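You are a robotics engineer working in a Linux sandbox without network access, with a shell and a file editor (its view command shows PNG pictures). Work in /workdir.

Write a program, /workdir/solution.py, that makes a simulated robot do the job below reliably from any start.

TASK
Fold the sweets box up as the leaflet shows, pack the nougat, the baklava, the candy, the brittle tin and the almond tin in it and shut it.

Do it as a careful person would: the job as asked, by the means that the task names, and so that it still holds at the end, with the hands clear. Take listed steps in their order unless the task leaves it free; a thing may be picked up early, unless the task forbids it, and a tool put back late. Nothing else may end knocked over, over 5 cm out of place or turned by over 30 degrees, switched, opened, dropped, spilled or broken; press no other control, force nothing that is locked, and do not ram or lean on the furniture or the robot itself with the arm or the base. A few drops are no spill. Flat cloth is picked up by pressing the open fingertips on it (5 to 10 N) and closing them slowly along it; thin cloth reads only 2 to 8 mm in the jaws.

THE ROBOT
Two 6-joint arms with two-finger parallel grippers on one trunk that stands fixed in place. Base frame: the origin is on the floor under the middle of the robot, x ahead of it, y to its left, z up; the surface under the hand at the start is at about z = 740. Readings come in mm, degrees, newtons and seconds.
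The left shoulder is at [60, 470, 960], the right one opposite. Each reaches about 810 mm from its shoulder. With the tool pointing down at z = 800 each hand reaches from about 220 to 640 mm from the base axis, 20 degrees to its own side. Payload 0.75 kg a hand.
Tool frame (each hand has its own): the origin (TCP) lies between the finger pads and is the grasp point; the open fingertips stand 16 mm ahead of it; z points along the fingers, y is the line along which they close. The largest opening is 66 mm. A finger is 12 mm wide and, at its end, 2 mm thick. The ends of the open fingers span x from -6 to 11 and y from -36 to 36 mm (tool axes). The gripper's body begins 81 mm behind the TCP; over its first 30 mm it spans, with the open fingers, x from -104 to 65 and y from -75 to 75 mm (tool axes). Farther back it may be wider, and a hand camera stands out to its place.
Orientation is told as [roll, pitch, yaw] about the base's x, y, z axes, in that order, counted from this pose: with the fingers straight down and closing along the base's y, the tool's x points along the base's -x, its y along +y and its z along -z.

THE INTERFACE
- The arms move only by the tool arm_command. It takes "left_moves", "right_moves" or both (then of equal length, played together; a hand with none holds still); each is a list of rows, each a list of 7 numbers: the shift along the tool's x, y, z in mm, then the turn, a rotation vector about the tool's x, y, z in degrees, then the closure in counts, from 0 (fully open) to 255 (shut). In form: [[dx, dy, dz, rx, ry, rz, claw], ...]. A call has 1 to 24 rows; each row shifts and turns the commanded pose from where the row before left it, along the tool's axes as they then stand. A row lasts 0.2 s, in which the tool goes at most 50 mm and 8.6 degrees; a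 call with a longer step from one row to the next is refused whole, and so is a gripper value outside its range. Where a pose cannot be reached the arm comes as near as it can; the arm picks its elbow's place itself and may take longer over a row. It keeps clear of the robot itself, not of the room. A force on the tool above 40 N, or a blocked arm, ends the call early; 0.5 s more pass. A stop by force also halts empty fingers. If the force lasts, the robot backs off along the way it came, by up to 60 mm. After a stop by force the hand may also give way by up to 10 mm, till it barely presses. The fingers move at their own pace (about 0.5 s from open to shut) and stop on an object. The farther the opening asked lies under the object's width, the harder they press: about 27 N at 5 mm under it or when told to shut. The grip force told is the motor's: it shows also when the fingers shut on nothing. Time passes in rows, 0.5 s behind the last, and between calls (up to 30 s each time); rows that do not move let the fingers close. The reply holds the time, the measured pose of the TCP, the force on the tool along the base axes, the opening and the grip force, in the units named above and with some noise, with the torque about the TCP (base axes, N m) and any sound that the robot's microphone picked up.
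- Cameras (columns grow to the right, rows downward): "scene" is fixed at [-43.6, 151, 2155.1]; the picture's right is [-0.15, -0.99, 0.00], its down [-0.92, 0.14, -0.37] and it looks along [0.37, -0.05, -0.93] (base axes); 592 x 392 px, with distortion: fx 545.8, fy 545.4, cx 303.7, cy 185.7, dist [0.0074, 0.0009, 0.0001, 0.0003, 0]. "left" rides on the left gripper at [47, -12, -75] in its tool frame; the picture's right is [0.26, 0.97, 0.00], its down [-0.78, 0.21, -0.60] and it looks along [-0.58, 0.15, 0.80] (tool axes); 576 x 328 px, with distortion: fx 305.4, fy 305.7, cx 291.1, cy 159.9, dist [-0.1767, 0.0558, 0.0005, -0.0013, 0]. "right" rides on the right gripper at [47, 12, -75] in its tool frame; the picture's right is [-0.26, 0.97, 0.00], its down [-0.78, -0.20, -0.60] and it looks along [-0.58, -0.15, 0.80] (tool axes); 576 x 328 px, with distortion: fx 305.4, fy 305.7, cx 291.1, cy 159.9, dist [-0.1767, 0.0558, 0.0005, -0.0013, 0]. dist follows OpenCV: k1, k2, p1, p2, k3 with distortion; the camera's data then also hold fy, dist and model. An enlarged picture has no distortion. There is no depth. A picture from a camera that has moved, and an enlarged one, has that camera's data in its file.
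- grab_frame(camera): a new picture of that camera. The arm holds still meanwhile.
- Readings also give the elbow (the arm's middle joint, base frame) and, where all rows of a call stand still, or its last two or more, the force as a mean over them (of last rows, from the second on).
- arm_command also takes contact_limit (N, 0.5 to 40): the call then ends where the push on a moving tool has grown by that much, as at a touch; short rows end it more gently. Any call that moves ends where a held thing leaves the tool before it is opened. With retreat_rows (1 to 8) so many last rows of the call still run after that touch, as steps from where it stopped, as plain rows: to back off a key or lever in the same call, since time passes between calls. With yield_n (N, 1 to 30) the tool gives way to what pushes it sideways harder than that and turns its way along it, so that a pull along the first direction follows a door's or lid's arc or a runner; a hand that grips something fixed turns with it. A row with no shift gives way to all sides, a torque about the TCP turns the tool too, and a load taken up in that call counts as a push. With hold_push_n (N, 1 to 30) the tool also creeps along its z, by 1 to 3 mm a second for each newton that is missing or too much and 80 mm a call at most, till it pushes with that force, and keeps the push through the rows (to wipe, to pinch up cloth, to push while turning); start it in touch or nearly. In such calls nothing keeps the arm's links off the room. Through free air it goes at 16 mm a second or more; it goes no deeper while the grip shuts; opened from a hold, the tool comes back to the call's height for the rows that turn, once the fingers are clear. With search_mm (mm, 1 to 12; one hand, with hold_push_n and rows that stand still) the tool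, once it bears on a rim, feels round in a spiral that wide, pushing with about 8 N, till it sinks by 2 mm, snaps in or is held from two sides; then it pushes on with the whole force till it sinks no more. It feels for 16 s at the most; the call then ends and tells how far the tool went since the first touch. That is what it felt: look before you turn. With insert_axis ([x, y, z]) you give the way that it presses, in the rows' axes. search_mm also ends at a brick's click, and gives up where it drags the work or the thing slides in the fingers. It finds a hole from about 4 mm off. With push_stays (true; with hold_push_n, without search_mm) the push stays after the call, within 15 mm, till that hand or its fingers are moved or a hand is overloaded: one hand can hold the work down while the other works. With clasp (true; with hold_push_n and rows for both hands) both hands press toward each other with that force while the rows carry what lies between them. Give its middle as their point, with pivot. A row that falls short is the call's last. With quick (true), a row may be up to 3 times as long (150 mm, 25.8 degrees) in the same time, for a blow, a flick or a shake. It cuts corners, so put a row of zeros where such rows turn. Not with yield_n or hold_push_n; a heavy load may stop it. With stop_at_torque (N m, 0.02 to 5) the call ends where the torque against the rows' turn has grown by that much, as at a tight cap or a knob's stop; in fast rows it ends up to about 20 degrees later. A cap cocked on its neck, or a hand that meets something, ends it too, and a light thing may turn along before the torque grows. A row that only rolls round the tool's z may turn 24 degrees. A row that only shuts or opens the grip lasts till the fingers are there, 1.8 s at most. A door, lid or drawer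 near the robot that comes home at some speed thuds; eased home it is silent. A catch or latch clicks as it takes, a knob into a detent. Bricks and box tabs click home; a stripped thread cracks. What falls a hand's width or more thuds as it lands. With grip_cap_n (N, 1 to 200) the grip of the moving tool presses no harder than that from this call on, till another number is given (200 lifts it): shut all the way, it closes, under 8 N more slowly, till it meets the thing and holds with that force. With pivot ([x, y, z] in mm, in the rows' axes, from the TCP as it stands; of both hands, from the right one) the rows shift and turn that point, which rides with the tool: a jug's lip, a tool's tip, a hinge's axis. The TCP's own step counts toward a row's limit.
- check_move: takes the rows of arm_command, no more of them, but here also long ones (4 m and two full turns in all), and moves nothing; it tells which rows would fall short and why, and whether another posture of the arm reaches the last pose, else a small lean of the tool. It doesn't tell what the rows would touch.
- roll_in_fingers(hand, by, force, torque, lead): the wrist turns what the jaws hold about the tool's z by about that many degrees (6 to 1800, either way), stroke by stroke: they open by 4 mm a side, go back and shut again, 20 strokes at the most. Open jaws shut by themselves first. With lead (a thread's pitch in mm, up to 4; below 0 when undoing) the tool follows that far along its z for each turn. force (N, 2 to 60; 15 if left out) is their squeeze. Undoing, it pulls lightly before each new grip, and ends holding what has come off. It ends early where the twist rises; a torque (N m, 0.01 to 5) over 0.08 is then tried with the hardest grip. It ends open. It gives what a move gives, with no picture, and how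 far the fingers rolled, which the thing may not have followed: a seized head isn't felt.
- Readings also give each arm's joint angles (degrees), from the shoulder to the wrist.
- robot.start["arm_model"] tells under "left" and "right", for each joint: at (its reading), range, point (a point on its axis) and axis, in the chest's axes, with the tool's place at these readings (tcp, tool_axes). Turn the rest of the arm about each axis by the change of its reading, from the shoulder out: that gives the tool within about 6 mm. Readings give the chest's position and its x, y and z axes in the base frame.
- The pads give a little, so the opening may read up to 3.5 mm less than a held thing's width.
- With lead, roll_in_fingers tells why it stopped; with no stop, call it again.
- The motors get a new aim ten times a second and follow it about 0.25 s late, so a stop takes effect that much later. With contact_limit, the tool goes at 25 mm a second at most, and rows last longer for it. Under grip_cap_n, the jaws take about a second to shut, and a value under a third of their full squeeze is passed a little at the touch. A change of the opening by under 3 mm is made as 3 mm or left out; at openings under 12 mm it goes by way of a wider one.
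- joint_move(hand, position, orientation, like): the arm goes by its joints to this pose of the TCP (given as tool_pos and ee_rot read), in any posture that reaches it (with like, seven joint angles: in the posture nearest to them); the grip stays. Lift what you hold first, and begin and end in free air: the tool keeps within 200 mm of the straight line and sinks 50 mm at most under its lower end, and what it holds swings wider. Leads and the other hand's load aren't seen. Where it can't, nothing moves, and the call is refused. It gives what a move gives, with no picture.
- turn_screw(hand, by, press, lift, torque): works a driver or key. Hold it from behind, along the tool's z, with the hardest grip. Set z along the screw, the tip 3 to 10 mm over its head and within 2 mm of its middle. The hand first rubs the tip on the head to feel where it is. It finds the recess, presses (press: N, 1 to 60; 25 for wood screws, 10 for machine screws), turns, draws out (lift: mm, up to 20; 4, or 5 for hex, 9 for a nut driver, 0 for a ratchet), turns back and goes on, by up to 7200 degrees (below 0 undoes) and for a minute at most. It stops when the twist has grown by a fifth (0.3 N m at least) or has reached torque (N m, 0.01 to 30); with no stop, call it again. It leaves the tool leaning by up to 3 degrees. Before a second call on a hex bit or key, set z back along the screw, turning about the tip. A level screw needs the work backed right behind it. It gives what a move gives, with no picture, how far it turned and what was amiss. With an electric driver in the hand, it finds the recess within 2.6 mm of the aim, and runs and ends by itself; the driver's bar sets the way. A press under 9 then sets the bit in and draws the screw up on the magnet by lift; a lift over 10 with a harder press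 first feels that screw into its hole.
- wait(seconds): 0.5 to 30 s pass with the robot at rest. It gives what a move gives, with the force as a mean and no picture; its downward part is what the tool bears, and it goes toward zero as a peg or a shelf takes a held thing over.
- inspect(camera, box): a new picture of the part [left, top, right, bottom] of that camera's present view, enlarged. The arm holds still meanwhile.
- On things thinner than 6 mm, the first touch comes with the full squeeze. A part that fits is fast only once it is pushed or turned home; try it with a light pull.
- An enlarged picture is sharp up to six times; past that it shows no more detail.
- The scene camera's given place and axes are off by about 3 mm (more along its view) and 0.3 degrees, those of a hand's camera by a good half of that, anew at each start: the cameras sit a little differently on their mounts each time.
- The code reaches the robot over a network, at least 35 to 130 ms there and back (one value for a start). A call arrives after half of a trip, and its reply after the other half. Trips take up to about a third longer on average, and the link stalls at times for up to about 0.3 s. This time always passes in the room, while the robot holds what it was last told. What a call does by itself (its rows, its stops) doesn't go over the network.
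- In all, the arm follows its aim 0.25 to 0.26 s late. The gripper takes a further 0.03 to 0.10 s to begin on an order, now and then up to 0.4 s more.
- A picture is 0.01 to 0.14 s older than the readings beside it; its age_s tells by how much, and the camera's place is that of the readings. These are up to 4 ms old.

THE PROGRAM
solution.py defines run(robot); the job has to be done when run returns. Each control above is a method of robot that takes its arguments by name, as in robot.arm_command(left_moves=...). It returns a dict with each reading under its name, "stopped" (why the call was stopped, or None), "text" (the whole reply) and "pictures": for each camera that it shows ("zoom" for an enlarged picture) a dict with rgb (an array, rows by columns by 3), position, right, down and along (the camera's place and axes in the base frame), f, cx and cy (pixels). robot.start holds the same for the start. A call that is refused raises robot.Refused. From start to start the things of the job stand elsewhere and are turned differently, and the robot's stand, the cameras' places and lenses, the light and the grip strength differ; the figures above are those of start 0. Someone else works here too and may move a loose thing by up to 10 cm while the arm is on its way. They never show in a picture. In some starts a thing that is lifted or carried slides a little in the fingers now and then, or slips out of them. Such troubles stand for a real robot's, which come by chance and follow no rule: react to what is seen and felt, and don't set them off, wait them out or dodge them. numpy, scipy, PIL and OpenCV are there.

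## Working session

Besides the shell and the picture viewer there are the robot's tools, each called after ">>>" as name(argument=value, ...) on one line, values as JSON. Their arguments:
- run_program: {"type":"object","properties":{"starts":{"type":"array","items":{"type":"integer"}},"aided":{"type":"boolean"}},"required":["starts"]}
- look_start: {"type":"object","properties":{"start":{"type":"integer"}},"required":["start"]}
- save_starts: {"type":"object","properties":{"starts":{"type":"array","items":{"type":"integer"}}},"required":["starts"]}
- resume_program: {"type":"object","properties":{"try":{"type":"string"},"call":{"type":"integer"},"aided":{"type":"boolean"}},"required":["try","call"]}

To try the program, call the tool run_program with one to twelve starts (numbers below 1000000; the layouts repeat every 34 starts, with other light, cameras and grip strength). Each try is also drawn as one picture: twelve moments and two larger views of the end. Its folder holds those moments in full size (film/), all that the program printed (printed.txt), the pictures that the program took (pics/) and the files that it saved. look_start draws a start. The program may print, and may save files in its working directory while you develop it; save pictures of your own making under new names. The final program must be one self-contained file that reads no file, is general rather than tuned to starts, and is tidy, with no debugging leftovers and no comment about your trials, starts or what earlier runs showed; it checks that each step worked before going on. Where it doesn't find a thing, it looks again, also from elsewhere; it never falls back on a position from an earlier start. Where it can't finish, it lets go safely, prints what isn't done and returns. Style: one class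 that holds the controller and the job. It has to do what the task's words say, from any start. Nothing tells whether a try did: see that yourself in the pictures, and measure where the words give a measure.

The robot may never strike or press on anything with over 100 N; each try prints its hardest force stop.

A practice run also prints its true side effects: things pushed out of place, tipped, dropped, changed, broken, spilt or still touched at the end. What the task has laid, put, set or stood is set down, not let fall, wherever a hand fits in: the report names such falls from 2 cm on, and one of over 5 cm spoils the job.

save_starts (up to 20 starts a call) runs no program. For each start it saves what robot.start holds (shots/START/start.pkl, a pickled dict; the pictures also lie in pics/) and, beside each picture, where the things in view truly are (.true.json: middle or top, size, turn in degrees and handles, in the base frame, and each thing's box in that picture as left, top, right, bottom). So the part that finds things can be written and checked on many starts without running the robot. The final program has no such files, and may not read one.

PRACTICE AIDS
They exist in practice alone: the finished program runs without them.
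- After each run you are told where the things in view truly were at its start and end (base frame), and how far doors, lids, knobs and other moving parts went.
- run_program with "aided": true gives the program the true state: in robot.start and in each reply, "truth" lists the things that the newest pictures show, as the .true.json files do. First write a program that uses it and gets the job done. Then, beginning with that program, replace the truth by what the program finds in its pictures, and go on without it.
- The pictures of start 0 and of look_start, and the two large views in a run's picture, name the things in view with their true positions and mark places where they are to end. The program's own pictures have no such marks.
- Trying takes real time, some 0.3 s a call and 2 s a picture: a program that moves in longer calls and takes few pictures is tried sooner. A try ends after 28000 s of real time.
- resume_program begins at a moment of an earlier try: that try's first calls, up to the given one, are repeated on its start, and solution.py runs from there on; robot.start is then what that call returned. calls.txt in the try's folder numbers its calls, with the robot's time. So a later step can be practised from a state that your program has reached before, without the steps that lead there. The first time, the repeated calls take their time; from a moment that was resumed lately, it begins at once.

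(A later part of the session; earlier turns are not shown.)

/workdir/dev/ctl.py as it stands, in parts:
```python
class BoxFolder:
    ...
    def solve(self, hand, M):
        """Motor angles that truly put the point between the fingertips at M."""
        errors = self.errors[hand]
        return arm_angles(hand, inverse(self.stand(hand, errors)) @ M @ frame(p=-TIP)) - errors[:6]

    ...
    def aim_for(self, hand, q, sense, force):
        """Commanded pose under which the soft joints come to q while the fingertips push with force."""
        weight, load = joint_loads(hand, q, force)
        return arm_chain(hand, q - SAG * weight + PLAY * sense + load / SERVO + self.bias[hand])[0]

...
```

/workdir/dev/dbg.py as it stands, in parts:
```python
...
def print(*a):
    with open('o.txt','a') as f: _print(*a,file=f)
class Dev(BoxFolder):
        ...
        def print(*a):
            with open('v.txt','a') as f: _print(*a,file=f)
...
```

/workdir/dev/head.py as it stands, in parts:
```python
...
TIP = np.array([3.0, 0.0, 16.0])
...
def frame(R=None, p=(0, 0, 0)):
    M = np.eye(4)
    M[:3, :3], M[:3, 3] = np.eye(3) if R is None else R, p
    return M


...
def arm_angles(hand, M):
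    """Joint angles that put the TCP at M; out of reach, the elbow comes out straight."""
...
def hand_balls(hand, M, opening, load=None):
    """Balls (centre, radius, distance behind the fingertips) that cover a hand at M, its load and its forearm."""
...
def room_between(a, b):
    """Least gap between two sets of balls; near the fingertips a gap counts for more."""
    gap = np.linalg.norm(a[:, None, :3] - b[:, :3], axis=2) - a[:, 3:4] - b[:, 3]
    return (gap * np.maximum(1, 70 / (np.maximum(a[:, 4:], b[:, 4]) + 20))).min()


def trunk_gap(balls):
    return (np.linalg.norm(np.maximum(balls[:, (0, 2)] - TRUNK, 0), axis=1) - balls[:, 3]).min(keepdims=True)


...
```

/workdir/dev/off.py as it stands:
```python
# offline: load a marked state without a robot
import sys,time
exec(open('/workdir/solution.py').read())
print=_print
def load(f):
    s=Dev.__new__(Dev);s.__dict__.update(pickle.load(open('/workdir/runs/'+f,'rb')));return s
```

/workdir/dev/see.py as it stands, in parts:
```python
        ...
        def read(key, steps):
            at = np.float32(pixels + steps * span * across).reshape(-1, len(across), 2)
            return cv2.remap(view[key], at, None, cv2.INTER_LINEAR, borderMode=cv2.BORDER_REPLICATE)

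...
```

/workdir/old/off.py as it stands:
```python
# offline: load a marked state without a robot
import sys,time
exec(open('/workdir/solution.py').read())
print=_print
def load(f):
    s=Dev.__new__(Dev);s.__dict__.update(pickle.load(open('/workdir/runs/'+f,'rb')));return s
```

```bash
cd /workdir; cat > last.sh <<'E'
#!/bin/bash
# last.sh 'grep pattern' [width] [run] : short logs of the newest runs
cd /workdir; n=${3:-$(ls runs | sed 's/_.*//' | sort | tail -1)_*}; for d in runs/$n; do echo == $d; grep -E "${1:-.}" $d/o.txt | sed -E 's/ +/ /g; s/\[ /[/g; s/\. / /g; s/\.\]/]/g' | cut -c1-${2:-150}; done; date
E
./last.sh 'SEE|Trouble|Stopped|doubt|table|Error|share 0.[0-6]' 170
```

```text
== runs/053_start0
table 265.0 660.0
 doubt ('back ear', -1) 17 40
61 SEE [481.2 -72 25.5] err [-0.9 3.1 0.2] 
 doubt inner 28 97
 doubt ('side', 1) 2 54
 doubt ('front ear', 1) 5 37
 doubt ('back ear', 1) 2 36
 doubt ('side', -1) 3 65
 doubt ('front ear', -1) 2 39
 doubt ('back ear', -1) 1 37
 doubt ('wing', -1) 19 53
 share 0.34
77 SEE [443.3 -69.6 12 ] err [-0.8 3.3 0.2] 
92 SEE [423.5 -70.1 6.6] err [-0.6 3 0.2] 
 doubt ('side', -1) 26 65
107 SEE [412.9 -72.6 3.7] err [-0.7 3.1 0.1] 
 doubt ('side', -1) 19 64
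122 SEE [407 -73.3 2 ] err [-0.2 3 0.2] 
 doubt ('side', -1) 22 65
143 SEE [409.2 -76.8 1.6] err [-0.8 3.3 0.3] side+=4
 doubt ('side', -1) 20 63
165 SEE [403.6 -75.2 0.3] err [-0.3 3 0.2] side+=21
 doubt ('front ear', 1) 9 54
 doubt ('back ear', 1) 8 42
 doubt ('side', -1) 20 62
 share 0.65
208 SEE [401.9 -74.8 0.2] err [-0.9 3.2 0.2] side+=95(96) fear+=-1(-43) bear+=1(-43)
 doubt ('front ear', 1) 8 48
 doubt ('back ear', 1) 7 39
230 SEE [424.3 -69.9 1.2] err [-0.6 3.1 0.2] fear+=-12(-43) bear+=2(-43) side-=9(8)
 doubt ('front ear', 1) 3 41
 doubt ('back ear', 1) 8 41
 share 0.66
251 SEE [424.7 -70 1.2] err [-0.7 3 0.2] fear+=-16(-43) bear+=1(-43) side-=25(26)
 doubt ('front ear', 1) 3 33
 doubt ('back ear', 1) 8 41
 doubt ('front ear', -1) 13 45
 share 0.64
294 SEE [424.3 -70.3 1 ] err [-0.6 2.9 0.1] fear+=-18(-42) bear+=2(-43) side-=87(87) fear-=-13(-13) bear-=-13(-13)
 doubt ('front ear', 1) 4 31
 doubt ('back ear', 1) 8 40
 doubt ('side', -1) 12 32
 doubt ('front ear', -1) 15 46
 share 0.65
315 SEE [424.6 -71.4 0.9] err [-0.5 2.7 0.2] inner=19(18) fear+=-18(-42) bear+=1(-43)
 doubt ('side', 1) 21 95
 doubt ('back ear', 1) 5 31
 doubt ('front ear', -1) 13 46
 share 0.62
351 SEE [423.9 -70.6 0.9] err [-0.3 2.7 0.2] side+=83(84) fear+=81(-43) bear+=-4(-43)
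 doubt ('front ear', 1) 7 76
 doubt ('back ear', 1) 5 33
 doubt ('side', -1) 13 40
 share 0.63
387 SEE [422.8 -69.8 0.9] err [-0.4 3.1 0.2] fear+=81(-43) bear+=-4(-43) fear-=78(78)
 doubt inner 39 102
 doubt ('front ear', 1) 14 38
 doubt ('back ear', 1) 2 21
 doubt ('side', -1) 11 34
 doubt ('front ear', -1) 9 35
 doubt ('back ear', -1) 19 49
 share 0.52
 doubt inner 16 67
 doubt ('front ear', 1) 19 49
 doubt ('back ear', 1) 2 21
 doubt ('side', -1) 12 34
 doubt ('front ear', -1) 9 40
 share 0.50
442 SEE [424.5 -69.1 0.8] err [-1.4 2.3 -0 ] front=89(90) rim=81(78) inner=97(101) side+=80(82) fear+=82(-57) bear+=-3(-42) side-=88(89) fear-=84(90)
Stopped, because the box cannot be made out Not done: the front wall, the back wall and the lid, packing, shutting.
== runs/053_start11
table 270.0 660.0
 doubt ('side', -1) 17 59
57 SEE [406.1 5.2 2.1] err [0.1 0.3 -0.1] 
 doubt ('side', -1) 17 62
73 SEE [408.7 -62.8 0.9] err [-0.1 0.3 -0.1] 
 doubt ('side', -1) 15 60
88 SEE [403.6 -72 0.1] err [0.4 0.1 -0.1] 
 doubt ('side', -1) 15 60
109 SEE [397.7 -72.8 -0.5] err [0.3 -0.3 -0 ] side+=5(6)
 doubt ('side', -1) 14 59
131 SEE [389.7 -73.1 -1.7] err [0.6 -0.1 -0.1] side+=22(23) wing-=5(0)
 doubt ('front ear', 1) 10 56
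 doubt ('back ear', 1) 8 45
 doubt ('side', -1) 13 58
 share 0.64
173 SEE [388.9 -73.3 -1.6] err [0.2 -0.1 -0.1] side+=95(96) fear+=-1(-43) bear+=-15(-43) wing-=4(0)
 doubt ('front ear', 1) 10 57
 doubt ('back ear', 1) 2 32
 share 0.63
195 SEE [391.6 -73.9 -1.1] err [0.3 -0.2 -0.1] fear+=-1(-43) bear+=-15(-43) side-=20(20) wing-=5(0)
 doubt ('front ear', 1) 10 57
 doubt ('back ear', 1) 3 32
 doubt ('front ear', -1) 1 22
 doubt ('back ear', -1) 1 17
 share 0.63
240 SEE [391.6 -74.2 -1.4] err [0.4 -0.1 -0 ] fear+=-1(-43) bear+=-14(-43) side-=88(91) fear-=-0(-26) bear-=-2(-26) wing-=5(0)
 doubt ('front ear', 1) 11 57
 doubt ('back ear', 1) 2 32
 doubt ('front ear', -1) 2 24
 doubt ('back ear', -1) 2 19
 share 0.66
259 SEE [391.4 -76.1 -1.5] err [0.4 -0.2 -0.1] inner=20(19) fear+=-1(-43) bear+=-14(-43) fear-=0(-26) bear-=-2(-26) wing-=5(0)
 doubt ('back ear', 1) 3 35
 doubt ('front ear', -1) 2 25
 doubt ('back ear', -1) 1 20
 share 0.62
294 SEE [391.7 -75.2 -1.6] err [0.5 -0.2 -0.1] side+=92(92) fear+=81(-43) bear+=-12(-43) fear-=0(-26) bear-=-2(-26) wing-=5(0)
 doubt ('front ear', 1) 6 57
 doubt ('back ear', 1) 6 38
 doubt ('side', -1) 6 46
 doubt ('back ear', -1) 3 25
 share 0.61
329 SEE [391 -75.5 -1.6] err [0.2 -0.5 -0.1] fear+=79(-43) bear+=-12(-43) side-=82(81) fear-=-27(-27) bear-=0(-26) wing-=5(0)
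 doubt ('front ear', 1) 7 57
 doubt ('back ear', 1) 6 38
 doubt ('back ear', -1) 3 25
 share 0.62
364 SEE [391.4 -75.8 -1.5] err [0.3 -0.5 -0.1] fear+=79(-43) bear+=-12(-43) side-=85(87) fear-=81(79) bear-=-0(-26) wing-=5(0)
Trouble: stopped in row 9 (right hand): the held thing left the tool; the commanded pose is now the measured one
 doubt inner 14 66
 doubt back 0 16
 doubt lid 1 42
 doubt flap 2 27
 doubt ('side', 1) 1 64
 doubt ('front ear', 1) 7 48
 doubt ('back ear', 1) 1 38
 doubt ('wing', 1) 1 46
 doubt ('side', -1) 1 35
 doubt ('front ear', -1) 1 40
 doubt ('wing', -1) 3 46
 share 0.15
 doubt inner 22 108
 doubt flap 0 42
 doubt ('side', 1) 25 122
 doubt ('front ear', 1) 13 40
 doubt ('back ear', 1) 10 57
 doubt ('wing', 1) 13 45
 doubt ('side', -1) 3 42
 doubt ('front ear', -1) 3 20
 doubt ('back ear', -1) 0 24
 doubt ('wing', -1) 0 16
 share 0.19
411 SEE [287.7 -183.1 28.3] err [-37.5 3.3 -7.7] front=52(51) rim=7(25) inner=56(72) lid=1(-10) side+=91(79) fear+=78(-43) bear+=-10(-42) fear-=80(85)
Stopped, because the box cannot be made out Not done: the front wall, the back wall and the lid, packing, shutting.
== runs/053_start14
table 220.0 640.0
57 SEE [403 48.3 173 ] err [-1.9 -1.6 -0.1] 
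73 SEE [406.5 70.6 177.8] err [-1.6 -1.5 -0 ] 
95 SEE [425.8 67.3 177.5] err [-1.8 -1.4 -0 ] side+=12(11)
117 SEE [428.1 66 177.2] err [-1.7 -1.2 -0 ] side+=28(28)
 doubt ('front ear', 1) 0 17
159 SEE [427 66.6 177.4] err [-1.9 -1.3 -0 ] side+=88(89) fear+=-18(-18) bear+=-0(-18)
Trouble: there is no room to pinch the left side
 doubt ('front ear', 1) 15 37
168 SEE [427.1 66.5 177.4] err [-1.8 -1.5 -0 ] bear+=-0(-18) side-=0
Trouble: there is no room to pinch the left side
 doubt ('front ear', 1) 14 36
177 SEE [426.9 66.4 177.4] err [-2 -1.6 -0 ] bear+=-0(-18) side-=1
Trouble: there is no room to pinch the left side
186 SEE [426.8 66.5 177.5] err [-2.1 -1.5 -0 ] bear+=-0(-18) side-=1
Trouble: there is no room to pinch the left side
195 SEE [426.9 66.4 177.4] err [-1.9 -1.5 -0 ] bear+=-1(-18) side-=0
Trouble: there is no room to pinch the left side
 doubt ('front ear', 1) 14 36
204 SEE [426.9 66.5 177.4] err [-1.9 -1.4 -0 ] bear+=-1(-18) side-=1
Trouble: there is no room to pinch the left side
213 SEE [427 66.5 177.5] err [-1.9 -1.5 -0 ] bear+=-1(-18) side-=1
Stopped, because the left side did not come off the table Not done: the side walls, the front wall, the back wall and the lid, packing, shutting.
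== runs/053_start18
table 195.0 615.0
 doubt flap 10 37
 doubt ('back ear', 1) 4 33
 doubt ('wing', 1) 1 62
 share 0.69
61 SEE [323.9 37 141.4] err [0.3 -0.5 0.1] bear+=-5
 doubt flap 10 32
 doubt ('back ear', 1) 4 23
 doubt ('wing', 1) 2 58
89 SEE [324.1 37.1 141.4] err [0.4 -0.4 0.1] bear+=-5(0)
105 SEE [390.8 64.2 168.9] err [0.8 -0.4 0.1] bear+=-1(0)
120 SEE [398.4 73.6 176 ] err [0.6 -0.4 0.1] 
143 SEE [399.7 73.3 175.7] err [0.7 -0.2 0 ] side+=20(20)
 doubt ('back ear', 1) 23 57
185 SEE [399.9 73.3 175.6] err [0.7 -0 0.1] side+=87(88) fear+=-14(-14) bear+=-15(-14)
 doubt ('back ear', 1) 16 50
206 SEE [389.2 73.7 176.1] err [0.7 -0.4 -0 ] side-=4
 doubt ('back ear', 1) 16 49
226 SEE [387.5 72.7 176.7] err [0.7 -0.7 0 ] side-=22
 doubt ('back ear', 1) 14 43
 doubt ('front ear', -1) 10 55
 doubt ('back ear', -1) 8 43
 share 0.67
268 SEE [385.7 72.2 177 ] err [0.8 -0.7 0 ] side-=95(95) fear-=-18(-41) bear-=1(-41)
 doubt ('back ear', 1) 14 46
 doubt ('front ear', -1) 6 34
 doubt ('back ear', -1) 8 42
 share 0.67
288 SEE [385.6 73.3 177.1] err [0.7 0 0.1] inner=21(20) fear-=-20(-41) bear-=1(-41)
 doubt ('back ear', 1) 15 43
 doubt ('front ear', -1) 3 32
 doubt ('back ear', -1) 8 42
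 share 0.69
325 SEE [385.4 73.6 177 ] err [0.9 0 0.1] fear+=85(85) fear-=-19(-41) bear-=1(-41)
 doubt ('back ear', 1) 15 49
 doubt ('side', -1) 19 92
 doubt ('back ear', -1) 7 37
 share 0.65
355 SEE [385.8 72.6 176.7] err [0.8 0.2 0.1] side-=83(83) fear-=0(-42) bear-=1(-42)
 doubt ('back ear', 1) 15 45
 doubt ('back ear', -1) 7 37
 share 0.64
388 SEE [385.7 71.9 176.7] err [0.7 0 0.1] fear-=85(-42) bear-=2(-42)
Trouble: a pose is out of reach
 doubt inner 23 114
 doubt back 6 25
 doubt flap 1 33
 doubt ('side', 1) 18 44
 doubt ('front ear', 1) 2 19
 doubt ('back ear', 1) 7 46
 doubt ('wing', 1) 15 49
 doubt ('front ear', -1) 2 19
 doubt ('back ear', -1) 16 41
 doubt ('wing', -1) 19 58
 share 0.27
 doubt ('back ear', 1) 15 51
 doubt ('front ear', -1) 7 31
 doubt ('back ear', -1) 9 40
 share 0.61
447 SEE [373.9 10.1 179.4] err [0.7 -5.7 0.2] front=54(52) rim=15(41) inner=101(75) side+=86(90) side-=82(79) fear-=86(-39) bear-=2(-41)
Trouble: stopped in row 2 (left hand): the force on the tool passed its limit at 41 N (the readings are from after the stop); the commanded pose is now the measured one
 doubt inner 81 169
 doubt ('back ear', 1) 11 46
 doubt ('front ear', -1) 10 31
 doubt ('back ear', -1) 7 37
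 share 0.58
477 SEE [373.9 9.4 179.2] err [0.6 0.3 0.1] front=47(47) rim=15(41) inner=101(71) fear-=86(-39) bear-=2(-41)
Trouble: stopped in row 2 (left hand): the force on the tool passed its limit at 40 N (the readings are from after the stop); the commanded pose is now the measured one
 doubt inner 84 162
 doubt ('back ear', 1) 11 44
 doubt ('front ear', -1) 10 33
 doubt ('back ear', -1) 7 37
 share 0.59
506 SEE [374 9.5 179 ] err [0.6 0.6 0.1] front=43(42) rim=13(41) inner=105(74) fear-=82(-39) bear-=2(-41)
Stopped, because the front wall did not lock Not done: the front wall, the back wall and the lid, packing, shutting.
== runs/053_start7
table 265.0 630.0
 doubt ('wing', -1) 5 22
60 SEE [457.7 -110.9 36.1] err [0.7 1.6 -0.1] 
 doubt inner 15 70
 doubt ('side', 1) 1 54
 doubt ('front ear', 1) 9 39
 doubt ('back ear', 1) 2 35
 doubt ('side', -1) 2 36
 doubt ('front ear', -1) 0 28
 doubt ('back ear', -1) 1 16
 doubt ('wing', -1) 12 35
 share 0.25
76 SEE [437.2 -78.9 13.8] err [0.9 1.8 -0.2] 
91 SEE [430 -71.9 7.7] err [1.1 1.7 -0.1] 
106 SEE [424.1 -74.1 5.6] err [1.1 1.4 -0.1] 
121 SEE [417.3 -73.9 3.4] err [1.1 1.6 -0.2] 
136 SEE [411.5 -74.4 2.6] err [1.3 1.6 -0.2] 
151 SEE [409.2 -74.6 1.9] err [1.2 1.6 -0.2] 
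166 SEE [407.7 -75.6 1.1] err [1.2 1.5 -0.2] 
187 SEE [405.2 -76.4 0.7] err [1.3 1.7 -0.2] side+=2(2)
209 SEE [401.6 -76.4 -0.3] err [1.4 1.8 -0.1] side+=19(20)
 doubt ('front ear', 1) 9 53
 doubt ('back ear', 1) 8 43
254 SEE [401 -76.3 -0.3] err [1.3 1.8 -0.1] side+=94(94) fear+=-1(-38) bear+=2(-38)
 doubt ('front ear', 1) 9 53
 doubt ('back ear', 1) 8 41
275 SEE [404.1 -75.6 0.3] err [1.1 1.7 -0.2] fear+=-18(-38) bear+=1(-38) side-=19(19)
 doubt ('front ear', 1) 2 31
 doubt ('back ear', 1) 8 41
 doubt ('front ear', -1) 2 23
 share 0.69
321 SEE [404.8 -75.1 0.2] err [1.5 2 -0.1] fear+=-19(-38) bear+=1(-38) side-=85(88) fear-=-17(-16) bear-=-0(-16)
 doubt ('front ear', 1) 4 31
 doubt ('back ear', 1) 8 40
 doubt ('front ear', -1) 21 50
343 SEE [404.6 -77.9 0 ] err [1.4 1.1 -0.2] inner=22(19) fear+=-20(-38) bear+=2(-38) side-=84(88) bear-=-0(-16)
 doubt ('back ear', 1) 7 38
381 SEE [404.3 -77.2 0 ] err [1.4 1 -0.1] inner=23(19) side+=89(89) fear+=79(78) bear+=2(-38) side-=84(88) bear-=-0(-16)
 doubt ('back ear', 1) 7 38
 doubt ('back ear', -1) 3 15
418 SEE [403.6 -76.8 -0.1] err [1.5 0.8 -0.1] inner=23(18) bear+=2(-38) fear-=83(82) bear-=-15(-16)
Trouble: stopped in row 8 (right hand): the held thing left the tool; the commanded pose is now the measured one
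 doubt inner 5 74
 doubt back 3 21
 doubt lid 1 26
 doubt flap 1 20
 doubt ('side', 1) 4 79
 doubt ('front ear', 1) 8 54
 doubt ('back ear', 1) 0 26
 doubt ('wing', 1) 2 45
 doubt ('side', -1) 3 25
 doubt ('front ear', -1) 5 36
 share 0.13
 doubt inner 10 63
 doubt back 2 24
 doubt ('side', 1) 24 107
 doubt ('back ear', 1) 7 43
 doubt ('wing', 1) 1 37
 doubt ('side', -1) 11 43
 doubt ('front ear', -1) 2 18
 doubt ('wing', -1) 0 11
 share 0.24
464 SEE [357.5 -185 35.1] err [1.3 4.7 -6.2] front=95(50) rim=58(28) inner=120(71) back=20(-3) lid=33 fear+=81(85) bear+=0(-38) fear-=81(85)
Stopped, because the box cannot be made out Not done: the front wall, the back wall and the lid, packing, shutting.
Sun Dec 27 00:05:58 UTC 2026
```

```bash
cd /workdir; for r in 0 14 7; do grep -E '^pinch| down | shut | roll |dragged' runs/053_start$r/o.txt | sed -E 's/ +/ /g; s/\[ /[/g; s/\. / /g; s/\.\]/]/g; s/ (fear|bear).=[-0-9.]*//g' | cut -c1-170 | awk '!/dragged/ || n++<2' | head -$([ $r = 0 ] && echo 22 || echo 10); done; grep -E '^(1[6-9][0-9]|20[0-8]) ' runs/053_start0/v.txt | sed -E 's/ +/ /g; s/\[ /[/g' | cut -c1-190 | tail -14
```

```text
67 dragged tip [33.2 246.6 2.6] e [4.9 3.1 -0.4] F [-3.1 4.7 7.9] w 39.2 | 444 -73 741 12.0 
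67 dragged tip [-110.5 -49.5 3.2] e [-1.2 -4.1 0.2] F [6.9 -0.9 3.9] w 40.2 | 444 -73 741 12.0 
pinch right side ('right', -25, 10, -1) 5.4
129 down x -8.0 tip [107 -26.2 3 ] e [-0.4 -0.3 0.1] F [-2.1 -0.5 17.7] w 61.9 | 407 -76 741 2.0 
130 shut x -6.4 z 3.6 p 21 g 12.2 tip [106.3 -27.1 2.9] e [1.8 -2.1 -0.1] F [9.1 5.9 12.9] w 57.4 | 408 -77 741 2.0 
131 roll 38.2 tip [84.8 -28.8 6.9] e [-15 -3.8 -15.7] F [-2.2 0.4 6.3] w 5.2 | 411 -79 741 2.0 side+=4.1
pinch right side ('right', -25, 10, -1) 5.3
151 down x -6.9 tip [108 -26.9 3 ] e [-0.2 -0.3 0 ] F [0.6 -0 16.1] w 61.6 | 410 -80 741 1.0 side+=4.1
152 shut x -3.0 z 3.4 p 21 g 11.6 tip [105.9 -28.5 2.8] e [0.4 -3.5 -0.1] F [6.3 2 13.4] w 50.0 | 407 -80 742 1.0 side+=5.0
153 roll 39.7 tip [98.5 -29.4 19.9] e [-1.8 -4.4 -0.1] F [4.1 2.6 14.2] w 45.8 | 405 -80 741 0.0 side+=44.9
pinch left side ('right', -25, 0, -1) 14.8
216 down x -7.2 tip [-107.7 -25.3 1.6] e [0 -0.3 -0.1] F [0.1 2.6 16.2] w 62.3 | 403 -78 741 0.0 side+=95.5
217 shut x -5.7 z 3.1 p 21 g 12.5 tip [-105.7 -26 1.9] e [-0.5 -1 0.1] F [-2.1 -2.6 21.6] w 54.9 | 401 -78 741 0.0 side+=95.4
218 roll 39.5 tip [-99.6 -28.6 10.8] e [-0.1 -3.6 -9.7] F [1.5 2.4 6.1] w 18.9 | 396 -82 741 0.0 side-=8.6 side+=95.2
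pinch left side ('right', 0, -10, -1) 13.8
237 down x -7.8 tip [-106.8 -0 2.9] e [0 -0.3 -0.1] F [3.6 3.5 15.7] w 61.2 | 425 -73 741 1.0 side-=8.4 side+=95.0
238 shut x -4.4 z 3.5 p 21 g 12.1 tip [-106.6 -0.5 2.5] e [-2.3 -0.5 -0.4] F [-2.4 -2.5 21.6] w 54.2 | 423 -74 741 1.0 side-=8.6 side+=95.0
239 roll 40.4 tip [-103.3 -0.5 20.4] e [-2.8 -0.5 -1 ] F [-4 -1.6 18.5] w 45.5 | 423 -74 741 1.0 side-=50.9 side+=95.0
pinch inner ('right', 0, 0, 1) 16.6
301 down x -3.3 tip [-0.8 -167.1 1.7] e [-0 -0.3 -0 ] F [4.6 0.8 14.9] w 59.1 | 425 -73 741 1.0 side-=87.0 side+=94.9
302 shut x -1.6 z 3.0 p 21 g 13.1 tip [-1.1 -165 1.9] e [-1.1 -0.3 0.2] F [-3.8 -2.9 22.3] w 51.1 | 425 -75 742 1.0 side-=87.0 side+=94.9
303 roll 39.0 tip [-0.9 -158.4 19.7] e [-0.9 0.9 0.5] F [-1.8 -2.2 20.6] w 49.0 | 425 -75 741 1.0 inner=37.3 rim=7.4 side-=87.0 side+=94.9
63 dragged tip [16.5 -112.1 3.7] e [1.8 -1.4 0.7] F [-4 3.4 4.5] w 40.3 | 408 72 742 178.0 
63 dragged tip [-23.9 207.4 3.2] e [0.6 0.5 0.2] F [4.4 6.5 8.1] w 40.3 | 408 72 742 178.0 
pinch right side ('left', -25, 0, 1) 14.8
81 down x -7.6 tip [107.3 -23.8 2.8] e [0.3 -0.2 -0.2] F [-3.7 3.9 16.9] w 61.6 | 408 72 742 178.0 
82 shut x -5.0 z 4.2 p 21 g 11.6 tip [108 -24.2 2.6] e [3.2 0.8 -0.3] F [3.7 -0.7 22.2] w 58.1 | 406 72 741 178.0 
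83 roll 39.2 tip [100.9 -28 15.4] e [-0.6 -3 -7.3] F [-1.3 1.8 13.5] w 32.7 | 404 75 741 178.0 side+=14.2
pinch right side ('left', 0, 10, 1) 12.9
103 down x -7.6 tip [106.8 -0.6 3.7] e [0 -0.2 -0.2] F [-2.9 3.5 15.4] w 60.4 | 428 69 742 177.0 side+=10.8
104 shut x -2.7 z 4.3 p 18 g 11.1 tip [108.9 -0.4 3.1] e [4.5 -0.4 -0.7] F [4.9 -4.9 22.4] w 55.1 | 425 69 741 178.0 side+=10.9
105 roll 40.1 tip [105.1 -0.7 19.9] e [2.5 -0.7 -2.6] F [2.2 -0.5 16.7] w 46.0 | 426 69 741 178.0 side+=53.1
66 dragged tip [110.3 252 2.6] e [-4.3 0.3 -0.4] F [-5.2 4.1 9.5] w 39.8 | 436 -81 741 14.0 
66 dragged tip [-77.7 -8.4 3 ] e [-3.8 -1.5 -0 ] F [4.7 -2.3 2 ] w 40.2 | 436 -81 741 14.0 
pinch right side ('right', -25, 10, -1) 4.9
173 down x -6.2 tip [108.8 -25.4 2.4] e [-0 -0.2 0.1] F [4.9 3.1 16.8] w 61.9 | 406 -77 741 1.0 
174 shut x -5.9 z 2.7 p 18 g 11.9 tip [105.7 -25.3 2.4] e [-0.5 -0.3 0.3] F [3.8 2.2 12.6] w 55.4 | 407 -77 741 1.0 
175 roll 39.0 tip [88.2 -25.9 9.8] e [-11.3 -0.9 -11.2] F [-1 0.3 7.1] w 16.9 | 410 -78 741 2.0 side+=2.1
pinch right side ('right', 0, 10, -1) 6.2
195 down x -7.5 tip [107.5 -1.3 2 ] e [0.1 -0.1 -0.1] F [-2 -0.5 17.3] w 61.5 | 404 -78 741 1.0 side+=2.3
196 shut x -5.9 z 2.6 p 21 g 11.9 tip [105.9 -1.3 2.5] e [0.9 -1.3 0.5] F [7.9 4.2 15.2] w 55.6 | 405 -78 741 1.0 side+=2.9
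197 roll 40.5 tip [99.9 -3.5 19.9] e [0.3 -3.5 -1.1] F [4.7 3.1 13.3] w 45.6 | 401 -79 741 0.0 side+=41.9
182 aim 58 got 60 off 2.1 gain 0.88 tip [91.1 -15.9 32.6] e [-2.5 -0.9 -0.6] F [9.1 2.4 -2.3] w 30.4 | 404 -78 741 0.0 side+=61.4
183 aim 72 got 74 off 2.5 gain 0.80 tip [82.5 -15.9 36.4] e [-2.1 -0.9 -1.6] F [8.1 3.1 -1.5] w 26.2 | 404 -78 741 0.0 side+=75.9
184 aim 86 got 89 off 2.9 gain 0.68 tip [73.8 -15.9 37.2] e [-2.8 -0.9 -2.5] F [9.7 3.9 -3.4] w 24.5 | 404 -78 741 0.0 side+=90.9
185 aim 101 got 104 off 3.2 gain 0.56 tip [66.1 -15.9 35.9] e [-1.2 -0.9 -3.1] F [9.6 3.1 -3.6] w 22.4 | 404 -78 741 0.0 side+=107.5
186 aim 116 got 115 off 2.5 gain 0.60 tip [58.9 -17.3 35.6] e [0.8 -2.3 -0.7] F [9.6 3.8 -2. ] w 22.4 | 404 -78 741 0.0 side+=119.7
187 aim 127 got 125 off 2.9 gain 0.68 tip [53.5 -17.6 32.7] e [1.6 -2.6 -0.1] F [8.2 2.8 0. ] w 22.4 | 404 -78 741 0.0 side+=130.1
188 aim 137 got 129 off 2.9 gain 1.00 tip [51.4 -17.6 31. ] e [4.5 -2.6 2.2] F [7.7 2.8 2.6] w 22.0 | 404 -78 741 0.0 side+=135.0 fear+=-1.0 bear+=-1.0
189 aim 141 got 131 off 3.2 gain 1.40 tip [50.4 -17.9 30.2] e [5.2 -2.9 3.3] F [6.5 -1.3 8. ] w 22.0 | 404 -78 741 0.0 side+=137.0 fear+=-4.0 bear+=-4.0
190 aim 143 got 134 off 3.5 gain 1.76 tip [49.4 -18.1 28.9] e [5. -3.1 3.1] F [5.2 -1.7 12.9] w 22.0 | 404 -78 741 0.0 side+=139.9 fear+=-9.4 bear+=-9.4
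191 aim 146 got 137 off 3.6 gain 2.12 tip [47.9 -17.9 27.5] e [4.8 -2.9 3.2] F [7.7 0.3 11.6] w 22.8 | 404 -78 741 0.0 side+=143.4 fear+=-18.2 bear+=-18.1
192 aim 147 got 140 off 3.6 gain 2.39 tip [46.5 -18.1 26.3] e [3.6 -3.1 2.4] F [12.4 1.9 11.5] w 23.1 | 404 -78 741 0.0 side+=145.7 fear+=-24.4 bear+=-24.4
193 aim 147 got 142 off 3.9 gain 2.59 tip [45. -18.7 25.6] e [2.2 -3.7 1.7] F [13.6 0.5 15.5] w 23.1 | 404 -78 741 0.0 side+=147.8 fear+=-29.6 bear+=-29.5
194 aim 147 got 144 off 4.1 gain 2.70 tip [44. -18.9 24.8] e [1.2 -3.9 0.9] F [12.3 0.3 14.9] w 23.1 | 403 -78 741 0.0 side+=149.7 fear+=-37.6 bear+=-37.5
196 eased tip [80.4 -13.4 39.7] e [-1.1 1.6 0.8] F [-5.2 -3.3 1.7] w 24.5 | 403 -78 741 0.0 side+=95.5 fear+=-42.8 bear+=-42.8
```

```bash
cd /workdir; cat > dev/pin.py <<'E'
import re,glob,sys
for f in sorted(sum((glob.glob(f'/workdir/runs/{a}_*/o.txt') for a in sys.argv[1:]),[])):
    L=open(f).read().split('\n');out=[]
    for i,l in enumerate(L):
        if l.startswith('pinch'):
            blk=L[i+1:i+4];sh=[b for b in blk if ' shut ' in b];ro=[b for b in blk if ' roll ' in b]
            if not sh: continue
            x=re.search(r'shut x (\S+) z (\S+) p (\S+)',sh[0]).groups();w=re.search(r' w (\S+)',sh[0])[1];F=re.search(r'F \[(.*?)\]',sh[0])[1].split()
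            w2=re.search(r' w (\S+)',ro[0])[1] if ro else '-'
            t=l.split('(');out.append(f"{t[0][6:].strip().replace(' side','')[:7]} t{t[1].split(',')[2].strip()} x{x[0]} Fz{float(F[2]):.0f} w{w}>{w2}")
    print(f.split('/')[-2],'; '.join(out))
E
python3 dev/pin.py 049 050 053
```

```text
049_start0 Traceback (most recent call last):
  File "/workdir/dev/pin.py", line 8, in <module>
    x=re.search(r'shut x (\S+) z (\S+) p (\S+)',sh[0]).groups();w=re.search(r' w (\S+)',sh[0])[1];F=re.search(r'F \[(.*?)\]',sh[0])[1].split()
      ^^^^^^^^^^^^^^^^^^^^^^^^^^^^^^^^^^^^^^^^^^^^^^^^^^^^^^^
AttributeError: 'NoneType' object has no attribute 'groups'
```

```bash
cd /workdir; f() { sed -E 's/ +/ /g; s/\[ /[/g; s/ (fear|bear|side).=[-0-9.]*//g' | cut -c1-165; }; grep -E '^plan front' runs/053_start7/o.txt | f; awk '$1>418 && $1<460' runs/053_start7/v.txt | f | tail -12;  awk '$1>418 && $1<460' runs/053_start7/o.txt | f | head; echo; awk '$1>388 && $1<447' runs/053_start18/v.txt | f | tail -12; awk '$1>388 && $1<447' runs/053_start18/o.txt | f | head -8
```

```text
plan front 18 [18. 11.8] right [0. 0.5 -0.8] [18. -1.3] [0. 36.3 5.6] [0. -0.6 -0.8] 66.0
437 aim 85 got 85 off 1.2 gain 0.88 tip [24.1 -138.9 72.1] e [-0.9 0.5 0.7] F [0.1 -1.6 -3.3] w 10.4 | 402 -78 741 0.0 inner=33.0 rim=9.4 front=39.8
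438 aim 97 got 98 off 1.3 gain 0.84 tip [24. -125.6 78.5] e [-1. 0.8 0.7] F [0.1 -2.4 -3.1] w 19.0 | 402 -78 741 0.0 inner=32.7 rim=9.1 front=52.1
439 aim 110 got 111 off 1.8 gain 0.80 tip [23.3 -108.5 80.7] e [-1.7 1.8 0.2] F [-2.4 -3.4 1.1] w 27.9 | 402 -78 741 0.0 inner=32.2 rim=8.7 front=66.1
440 aim 123 got 125 off 1.6 gain 0.72 tip [23.7 -91. 78.8] e [-1.3 2.7 0.3] F [-1.8 -2.9 2.2] w 37.7 | 402 -78 741 0.0 inner=32.2 rim=8.7 front=79.4
441 aim 137 got 139 off 3.4 gain 0.64 tip [23.3 -75.6 72.4] e [-1.7 3.7 1.3] F [-1. -2.6 4.4] w 47.6 | 402 -78 741 0.0 inner=33.7 rim=9.1 front=90.5
442 aim 151 got 152 off 4.2 gain 0.60 tip [23.2 -69.2 64.2] e [-1.8 3.4 1.3] F [-1.5 -2.1 5.2] w 51.0 | 402 -78 741 0.0 inner=43.7 rim=13.2 front=90.6
443 aim 164 got 163 off 5.0 gain 0.64 tip [23.1 -67. 55.4] e [-1.9 4.1 1.7] F [-1.6 -1.1 4.5] w 56.1 | 402 -78 741 0.0 rim=14.5 inner=54.6 front=90.6
444 aim 175 got 175 off 4.0 gain 0.64 tip [23.5 -66.3 46.8] e [-1.5 4.1 0.4] F [0.1 0.3 5.3] w 56.3 | 402 -78 741 0.0 rim=14.5 inner=69.1 front=89.2
445 aim 183 got 186 off 2.8 gain 0.52 tip [22.6 -68.5 40.3] e [-2.4 1.7 -1.6] F [-2.1 -1.3 3.8] w 56.1 | 402 -78 741 0.0 rim=13.6 inner=82.3 front=87.2
446 v 185 tip [22.2 -70.7 30.3] e [-2.8 1. -2.5] F [-0.9 -1.6 3.9] w 45.6 | 402 -78 741 0.0 rim=12.5 inner=109.6 front=87.1
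447 v 215 tip [21.4 -72.5 25.2] e [0. 0. 0.] F [-1.8 -0.8 2.9] w 25.1 | 402 -78 741 0.0 inner=125.3 rim=22.4 front=90.2
448 v 245 tip [22.3 -77.8 22.5] e [-2.7 3.2 0.3] F [-2. -4.7 4.5] w 11.6 | 403 -77 741 0.0 inner=123.3 front=90.5 rim=49.0
445 got 186 off 2.8 gain 0.52 tip [22.6 -68.5 40.3] e [-2.4 1.7 -1.6] F [-2.1 -1.3 3.8] w 56.1 | 402 -78 741 0.0 rim=13.6 inner=82.3 front=87.2

410 aim 118 got 119 off 1.6 gain 0.92 tip [-23.5 -98.4 79.3] e [1.5 1.5 -0.6] F [1.7 -2.2 2. ] w 34.8 | 385 72 741 177.0 inner=33.7 rim=8.8 front=74.6
411 aim 131 got 131 off 1.9 gain 0.92 tip [-23.5 -83.3 73.7] e [1.5 0.2 -1.1] F [2.1 -3.6 3. ] w 43.7 | 385 72 741 177.0 inner=37.8 rim=11.0 front=83.9
412 aim 143 got 145 off 2.7 gain 0.84 tip [-23.4 -76.2 65.5] e [1.6 -1. -2.1] F [1.5 -3.4 3.7] w 49.4 | 385 72 741 177.0 inner=47.6 rim=14.1 front=85.5
413 aim 157 got 160 off 1.6 gain 0.72 tip [-23.7 -71.8 56.6] e [1.3 -0.2 -2.1] F [1.9 -2.1 4.4] w 53.8 | 385 72 741 177.0 rim=14.6 inner=60.4 front=86.2
414 aim 172 got 176 off 1.9 gain 0.56 tip [-23.2 -71. 45.6] e [1.8 -0.5 -2.6] F [0.4 -1.2 4.4] w 56.9 | 385 72 741 177.0 rim=14.3 inner=77.0 front=85.2
415 v 185 tip [-22.3 -71.4 28.8] e [2.7 0.3 -4.1] F [2.6 -2.2 3.8] w 45.0 | 385 72 741 177.0 inner=114.4 rim=12.2 front=85.4
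416 v 215 tip [-22.1 -73.5 24. ] e [0. 0. 0.] F [0.2 -0.1 2.5] w 23.9 | 385 72 741 177.0 inner=137.3 front=90.4 rim=12.4
417 v 245 tip [-23. -77.8 21.7] e [2. 3.2 -0.5] F [1.8 -5.4 2.2] w 11.7 | 385 71 742 176.0 inner=127.5 front=90.6 rim=44.9
419 squeeze 12 tip [-24.8 -81.5 21.1] e [0.2 -0.4 -1.1] F [-1.4 1.9 -1.4] w 8.6 | 387 73 742 176.0 inner=122.4 front=90.6 rim=56.6
420 squeeze 12 tip [-24.7 -81.6 21.3] e [0.3 -0.6 -0.9] F [-2.7 0.4 -2.1] w 8.3 | 388 73 742 176.0 inner=121.8 front=90.6 rim=57.5
421 squeeze 5 tip [-25.2 -81.1 21.6] e [-0.2 -0.1 -0.6] F [0.5 -0.1 -1.9] w 8.6 | 388 72 743 176.0 1 inner=121.5 front=90.6 rim=57.6
427 press tip [64.9 -78.8 56.5] e [-0.2 0.1 -0.4] F [-0.7 -4.1 19.3] w 0.0 | 390 71 745 176.0 2 inner=119.3 front=90.5 rim=60.2
414 got 176 off 1.9 gain 0.56 tip [-23.2 -71. 45.6] e [1.8 -0.5 -2.6] F [0.4 -1.2 4.4] w 56.9 | 385 72 741 177.0 rim=14.3 inner=77.0 front=85.2
421 squeezed [385.7 72.6 176.7] tip [-25.2 -80.5 21.6] e [-0.2 -0.1 -0.6] F [0.5 -0.1 -1.9] w 8.6 | 388 72 743 176.0 1 inner=121.5 front=90.6 rim=57.6
```

```bash
cd /workdir; sed -i "s/            if not sh: continue/            if not sh or ' p ' not in sh[0]: continue/" dev/pin.py; python3 dev/pin.py 050 053; python3 - <<'E'
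import pickle,numpy as np
L=pickle.load(open('/workdir/runs/053_start18/log.pkl','rb'))
for i in (415,427,428):
    c,k,r,g,p,f=L[i];print(i+1,c,{a:(len(b) if isinstance(b,list) else b) for a,b in k.items()},r['text'][:330].replace('\n',' | '),r['right_joint angles'],r['left_gripper_width'],r['left_finger_force'])
L=pickle.load(open('/workdir/runs/053_start7/log.pkl','rb'))
for i in range(445,452):
    c,k,r,g,p,f=L[i];print(i+1,{a:(len(b),b[0][6],b[-1][6]) if isinstance(b,list) else b for a,b in k.items()},(r['stopped'] or '')[:40],r['right_gripper_width'],r['right_finger_force'],r['left_contact_force'],r['left_tool_pos'])
E
```

```text
050_start0 right t10 x1.9 Fz14 w46.2>0.0; left t0 x-0.8 Fz25 w50.4>45.8
050_start14 right t0 x0.1 Fz26 w54.0>46.0; left t-10 x-0.0 Fz18 w47.5>0.0
050_start18 right t0 x2.5 Fz27 w48.1>46.3
050_start21 right t10 x3.4 Fz16 w45.1>0.0
050_start3 right t10 x0.8 Fz16 w50.7>45.6; left t0 x-1.1 Fz24 w51.0>46.5
050_start7 right t10 x-0.4 Fz16 w52.1>45.8; left t0 x-0.0 Fz22 w49.6>46.3; inner t0 x-0.1 Fz26 w47.3>45.2
053_start0 right t10 x-6.4 Fz13 w57.4>5.2; right t10 x-3.0 Fz13 w50.0>45.8; left t0 x-5.7 Fz22 w54.9>18.9; left t-10 x-4.4 Fz22 w54.2>45.5; inner t0 x-1.6 Fz22 w51.1>49.0
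053_start11 right t10 x-5.9 Fz13 w56.5>16.4; right t10 x-6.3 Fz14 w56.1>45.8; left t0 x-5.4 Fz23 w55.6>45.8; inner t0 x-2.3 Fz23 w52.1>49.8
053_start14 right t0 x-5.0 Fz22 w58.1>32.7; right t10 x-2.7 Fz22 w55.1>46.0
053_start18 right t0 x-4.0 Fz23 w55.6>46.0; left t-10 x-6.2 Fz14 w56.7>0.0; left t-10 x-1.4 Fz14 w48.6>45.8; inner t0 x-4.2 Fz26 w52.8>49.7
053_start7 right t10 x-5.9 Fz13 w55.4>16.9; right t10 x-5.9 Fz15 w55.6>45.6; left t0 x-2.8 Fz14 w53.8>46.3; inner t0 x-3.2 Fz23 w52.8>49.6
416 arm_command {'left_moves': 6} clock: 706.0 | left_tool_pos: [415.5, 149.5, 781.2] | left_ee_rot: [-14.1, 0.8, -4.2] | left_contact_force: [-0.2, 0.1, 2.5] | left_torque: [-0.05, -0.02, -0.01] | left_gripper_width: 23.9 | left_finger_force: 4.0 | left_joint angles: [36.9, 35.8, 0.0, 94.4, 17.9, 44.2, 20.5] | left_elbow: [239.0, 336.1, 1168.0] | right_tool_pos: [386.9, 21.3, 75 [49.1, 49.3, 0.0, 80.1, 46.5, 31.0, 103.4] 23.9 4.0
428 arm_command {'right_moves': 4} clock: 730.4 | left_tool_pos: [418.4, 152.0, 781.0] | left_ee_rot: [-1.8, 1.0, -4.6] | left_contact_force: [-1.5, 0.9, -2.6] | left_torque: [0.02, -0.05, -0.03] | left_gripper_width: 8.8 | left_finger_force: 6.7 | left_joint angles: [40.7, 39.0, 0.0, 86.7, 2.6, 54.2, 34.6] | left_elbow: [238.0, 317.2, 1156.1] | right_tool_pos: [316.9, 147.1, 804. [76.1, 58.8, 0.0, 54.5, -47.8, 43.2, -14.3] 8.8 6.7
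429 arm_command {'left_moves': 2, 'grip_cap_n': 200} clock: 731.4 | left_tool_pos: [418.7, 150.3, 781.0] | left_ee_rot: [-2.2, 0.9, -4.5] | left_contact_force: [1.2, -1.5, -0.3] | left_torque: [0.07, 0.02, 0.08] | left_gripper_width: 16.9 | left_finger_force: 0.1 | left_joint angles: [40.8, 39.0, 0.0, 86.8, 2.9, 53.7, 34.5] | left_elbow: [238.0, 317.2, 1156.1] | right_tool_pos: [317.7, 146.4, 803.6 [76.0, 58.8, 0.0, 54.4, -47.8, 43.3, -14.3] 16.9 0.1
446 {'right_moves': (6, 37, 81)}  45.6 1.1 [1.2, 1.2, 20.0] [407.4, -27.6, 759.9]
447 {'right_moves': (6, 94, 161)} stopped in row 6 (right hand): the held  25.1 1.9 [0.1, 2.2, 3.6] [407.5, -27.8, 760.3]
448 {'right_moves': (6, 173, 220)}  11.6 14.5 [1.0, -0.3, 0.8] [407.8, -27.9, 760.6]
449 {'left_moves': (9, 0, 0)} stopped in row 8 (right hand): the held  10.2 6.7 [2.3, -1.4, -0.3] [405.2, -10.9, 803.7]
450 {'left_moves': (2, 0, 0), 'grip_cap_n': 200}  10.1 6.0 [1.5, -1.6, 0.3] [405.2, -10.9, 803.7]
451 {'left_moves': (7, 0, 0)}  10.1 5.5 [0.5, 0.2, -0.8] [404.2, 11.3, 873.5]
452 {'right_moves': (2, 185, 185), 'grip_cap_n': 200}  18.8 2.4 [0.3, -0.2, -1.6] [404.3, 11.4, 873.8]
```

```bash
cd /workdir; python3 - <<'E'
import pickle,numpy as np
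L=pickle.load(open('/workdir/runs/053_start18/log.pkl','rb'))
r=L[427][2];print([l for l in r['text'].split('\n') if 'reach' in l]);print(list(r.keys()))
L=pickle.load(open('/workdir/runs/053_start7/log.pkl','rb'))
for i in range(451,458):
    c,k,r,g,p,f=L[i];b=[t for t in r.get('truth') or [] if t['name']=='sweets box'];print(i+1,c,{a:(len(b),b[0][6],b[-1][6]) if isinstance(b,list) and 'moves' in a else b for a,b in k.items() if a!='like'},(r['stopped'] or '')[:40],r.get('right_gripper_width'),r.get('right_finger_force'),r.get('right_tool_pos'),b and b[0]['centre'])
E
cat > /tmp/a.py <<'E'
exec(open('/workdir/dev/off.py').read())
L=pickle.load(open('/workdir/runs/053_start18/log.pkl','rb'));s=load('053_start18/end.pkl')
for i in (425,426,427):
    g=L[i][3]['right'];q=s.solve('right',g)
    print(q,[ (arm_angles('right',s.aim_for('right',q,np.zeros(6),(0,0,-f)))) for f in (20,26)], round(room_between(hand_balls('right',s.aim_for('right',q,np.zeros(6),(0,0,-26))@frame(p=TIP),0),hand_balls('left',L[i][3]['left'],9)),1))
E
python3 /tmp/a.py
```

```text
["right hand out of reach, approached as far as the arm can: row 1 (row 1: the arm would meet the robot's body; short by 11.0 mm and 1.0 degrees)"]
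['stopped', 'text', 'clock', 'left_tool_pos', 'left_ee_rot', 'left_contact_force', 'left_torque', 'left_gripper_width', 'left_finger_force', 'left_joint angles', 'left_elbow', 'right_tool_pos', 'right_ee_rot', 'right_contact_force', 'right_torque', 'right_gripper_width', 'right_finger_force', 'right_joint angles', 'right_elbow', 'right hand out of reach, approached as far as the arm can', "right joints allow a turn about the tool's z of", 'chest position', 'chest axes', 'truth']
452 arm_command {'right_moves': (2, 185, 185), 'grip_cap_n': 200}  18.8 2.4 [429.7, -156.2, 778.4] [404.0, -79.0, 742.0]
453 arm_command {'right_moves': (7, 185, 185)}  18.8 2.1 [428.4, -156.4, 851.0] [403.0, -85.0, 798.0]
454 arm_command {'left_moves': (22, 0, 0)}  18.8 2.7 [429.1, -156.1, 852.7] [404.0, -85.0, 800.0]
455 arm_command {'left_moves': (2, 0, 0), 'grip_cap_n': 200}  18.8 2.2 [429.2, -156.0, 852.9] [404.0, -85.0, 800.0]
456 arm_command {'right_moves': (10, 185, 185)}  21.0 16.4 [344.0, -244.7, 1025.5] [306.0, -192.0, 953.0]
457 arm_command {'right_moves': (2, 0, 0), 'grip_cap_n': 200}  65.9 0.1 [342.1, -242.2, 1012.2] [357.0, -189.0, 745.0]
458 joint_move {'hand': 'left', 'position': [338.6, 177.9, 1027.6], 'orientation': [-1.99999999999999, -5.899999999999989, -72.20000000000002]}  65.9 0.0 [342.1, -242.2, 1012.1] [357.0, -189.0, 745.0]
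[ 76.3  58.4  53.8 -47.2  44.5 -15.4] [array([ 76.3,  59.9,  55.3, -45.8,  44.5, -15.1]), array([ 76.3,  60.8,  55.9, -45.2,  44.7, -15. ])] 33.3
[ 76.3  59.   53.9 -48.   43.7 -14.3] [array([ 76.3,  60.5,  55.4, -46.6,  43.7, -13.9]), array([ 76.3,  61.5,  56. , -46. ,  43.8, -13.9])] 32.3
[ 76.3  59.   53.9 -48.   43.7 -14.3] [array([ 76.3,  60.5,  55.4, -46.6,  43.7, -13.9]), array([ 76.3,  61.5,  56. , -46. ,  43.8, -13.9])] 32.3
```

```bash
cd /workdir; cat >> /tmp/a.py <<'E'
b=hand_balls('right',s.aim_for('right',q,np.zeros(6),(0,0,-26))@frame(p=TIP),0)
print(trunk_gap(b));print(b[28:].round()[[0,6,7,13,14,16,17,18,19,20,21,23,26]])
E
python3 /tmp/a.py | tail -15; ls runs/053_start18/film | head -20; grep -l "robot's body" runs/*/log.pkl; python3 - <<'E'
import pickle,glob
for f in sorted(glob.glob('/workdir/runs/*/log.pkl')):
    try: L=pickle.load(open(f,'rb'))
    except Exception: continue
    for i,e in enumerate(L):
        r=e[2] if len(e)>2 and isinstance(e[2],dict) else {}
        for l in r.get('text','').split('\n'):
            if "robot's body" in l: h=l.split()[0];print(f[14:26],i,h,l[l.find('short by'):][:22],r[h+'_tool_pos'],r[h+'_ee_rot'],'other',r[('left' if h=='right' else 'right')+'_tool_pos'])
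E
```

```text
[ 76.3  59.   53.9 -48.   43.7 -14.3] [array([ 76.3,  60.5,  55.4, -46.6,  43.7, -13.9]), array([ 76.3,  61.5,  56. , -46. ,  43.8, -13.9])] 32.3
[-15.9]
[[ 298.  135.  866.   15.  101.]
 [ 215.   87.  785.   15.  101.]
 [ 309.  114.  867.   15.  101.]
 [ 226.   67.  785.   15.  101.]
 [ 280.   56.  815.   16.   95.]
 [ 197.  179.  845.   33.  131.]
 [ 217.  148.  844.   30.  127.]
 [ 239.  102.  848.   32.  131.]
 [ 217.   81.  882.   44.  175.]
 [ 194.   70.  913.   46.  216.]
 [ 182.   29.  936.   36.  300.]
 [ 161.  -57.  982.   36.  300.]
 [ 129. -186. 1051.   36.  300.]]
00_0s.png
01_31s.png
02_66s.png
03_97s.png
04_138s.png
05_193s.png
06_301s.png
07_416s.png
08_555s.png
09_660s.png
10_786s.png
11_880s.png
runs/013_start11/log.pkl
runs/050_start0/log.pkl
runs/050_start18/log.pkl
runs/050_start3/log.pkl
runs/053_start18/log.pkl
013_start11/ 2 left short by 21.0 mm and 0 [288.5, 66.1, 826.9] [-43.7, -1.6, 94.6] other [339.3, -284.4, 951.1]
013_start11/ 5 left short by 4.0 mm and 1. [291.2, 65.3, 824.1] [-43.6, -1.4, 94.2] other [339.4, -284.3, 951.3]
013_start11/ 6 left short by 5.0 mm and 0. [291.1, 65.1, 824.0] [-43.6, -1.4, 94.2] other [339.4, -284.2, 951.3]
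050_start0/l 330 right short by 15.0 mm and 0 [256.9, -127.9, 814.2] [25.2, 36.4, -70.6] other [383.8, -33.3, 760.4]
050_start0/l 366 right short by 7.0 mm and 0. [240.0, -102.6, 803.6] [15.2, 38.1, -76.9] other [369.8, -60.3, 760.9]
050_start18/ 181 left short by 5.0 mm and 0. [276.9, 126.5, 790.7] [-27.7, 37.4, 71.2] other [408.6, 66.7, 756.2]
050_start18/ 207 left short by 19.0 mm and 0 [255.3, 107.1, 807.5] [-17.1, 39.6, 76.6] other [368.0, 49.5, 757.6]
050_start3/l 221 left short by 5.0 mm and 0. [265.9, -65.7, 774.5] [13.8, -16.0, -94.4] other [389.9, -129.0, 756.2]
050_start3/l 254 left short by 3.0 mm and 0. [259.8, -79.1, 779.2] [13.6, -16.1, -95.3] other [380.6, -144.6, 756.6]
050_start3/l 288 left short by 7.0 mm and 1. [250.6, -90.1, 783.0] [13.8, -15.9, -96.8] other [372.3, -156.4, 756.8]
053_start18/ 427 right short by 11.0 mm and 1 [316.9, 147.1, 804.6] [-44.8, -0.4, 119.7] other [418.4, 152.0, 781.0]
053_start18/ 431 right short by 6.0 mm and 0. [307.9, 131.2, 806.9] [-43.2, 0.5, 118.3] other [418.2, 151.3, 853.7]
053_start18/ 433 right short by 15.0 mm and 0 [308.0, 131.3, 808.8] [-43.3, 0.5, 118.4] other [418.6, 151.2, 854.7]
053_start18/ 435 right short by 15.0 mm and 0 [308.2, 131.5, 810.9] [-43.5, 0.4, 118.5] other [418.8, 150.8, 855.2]
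```

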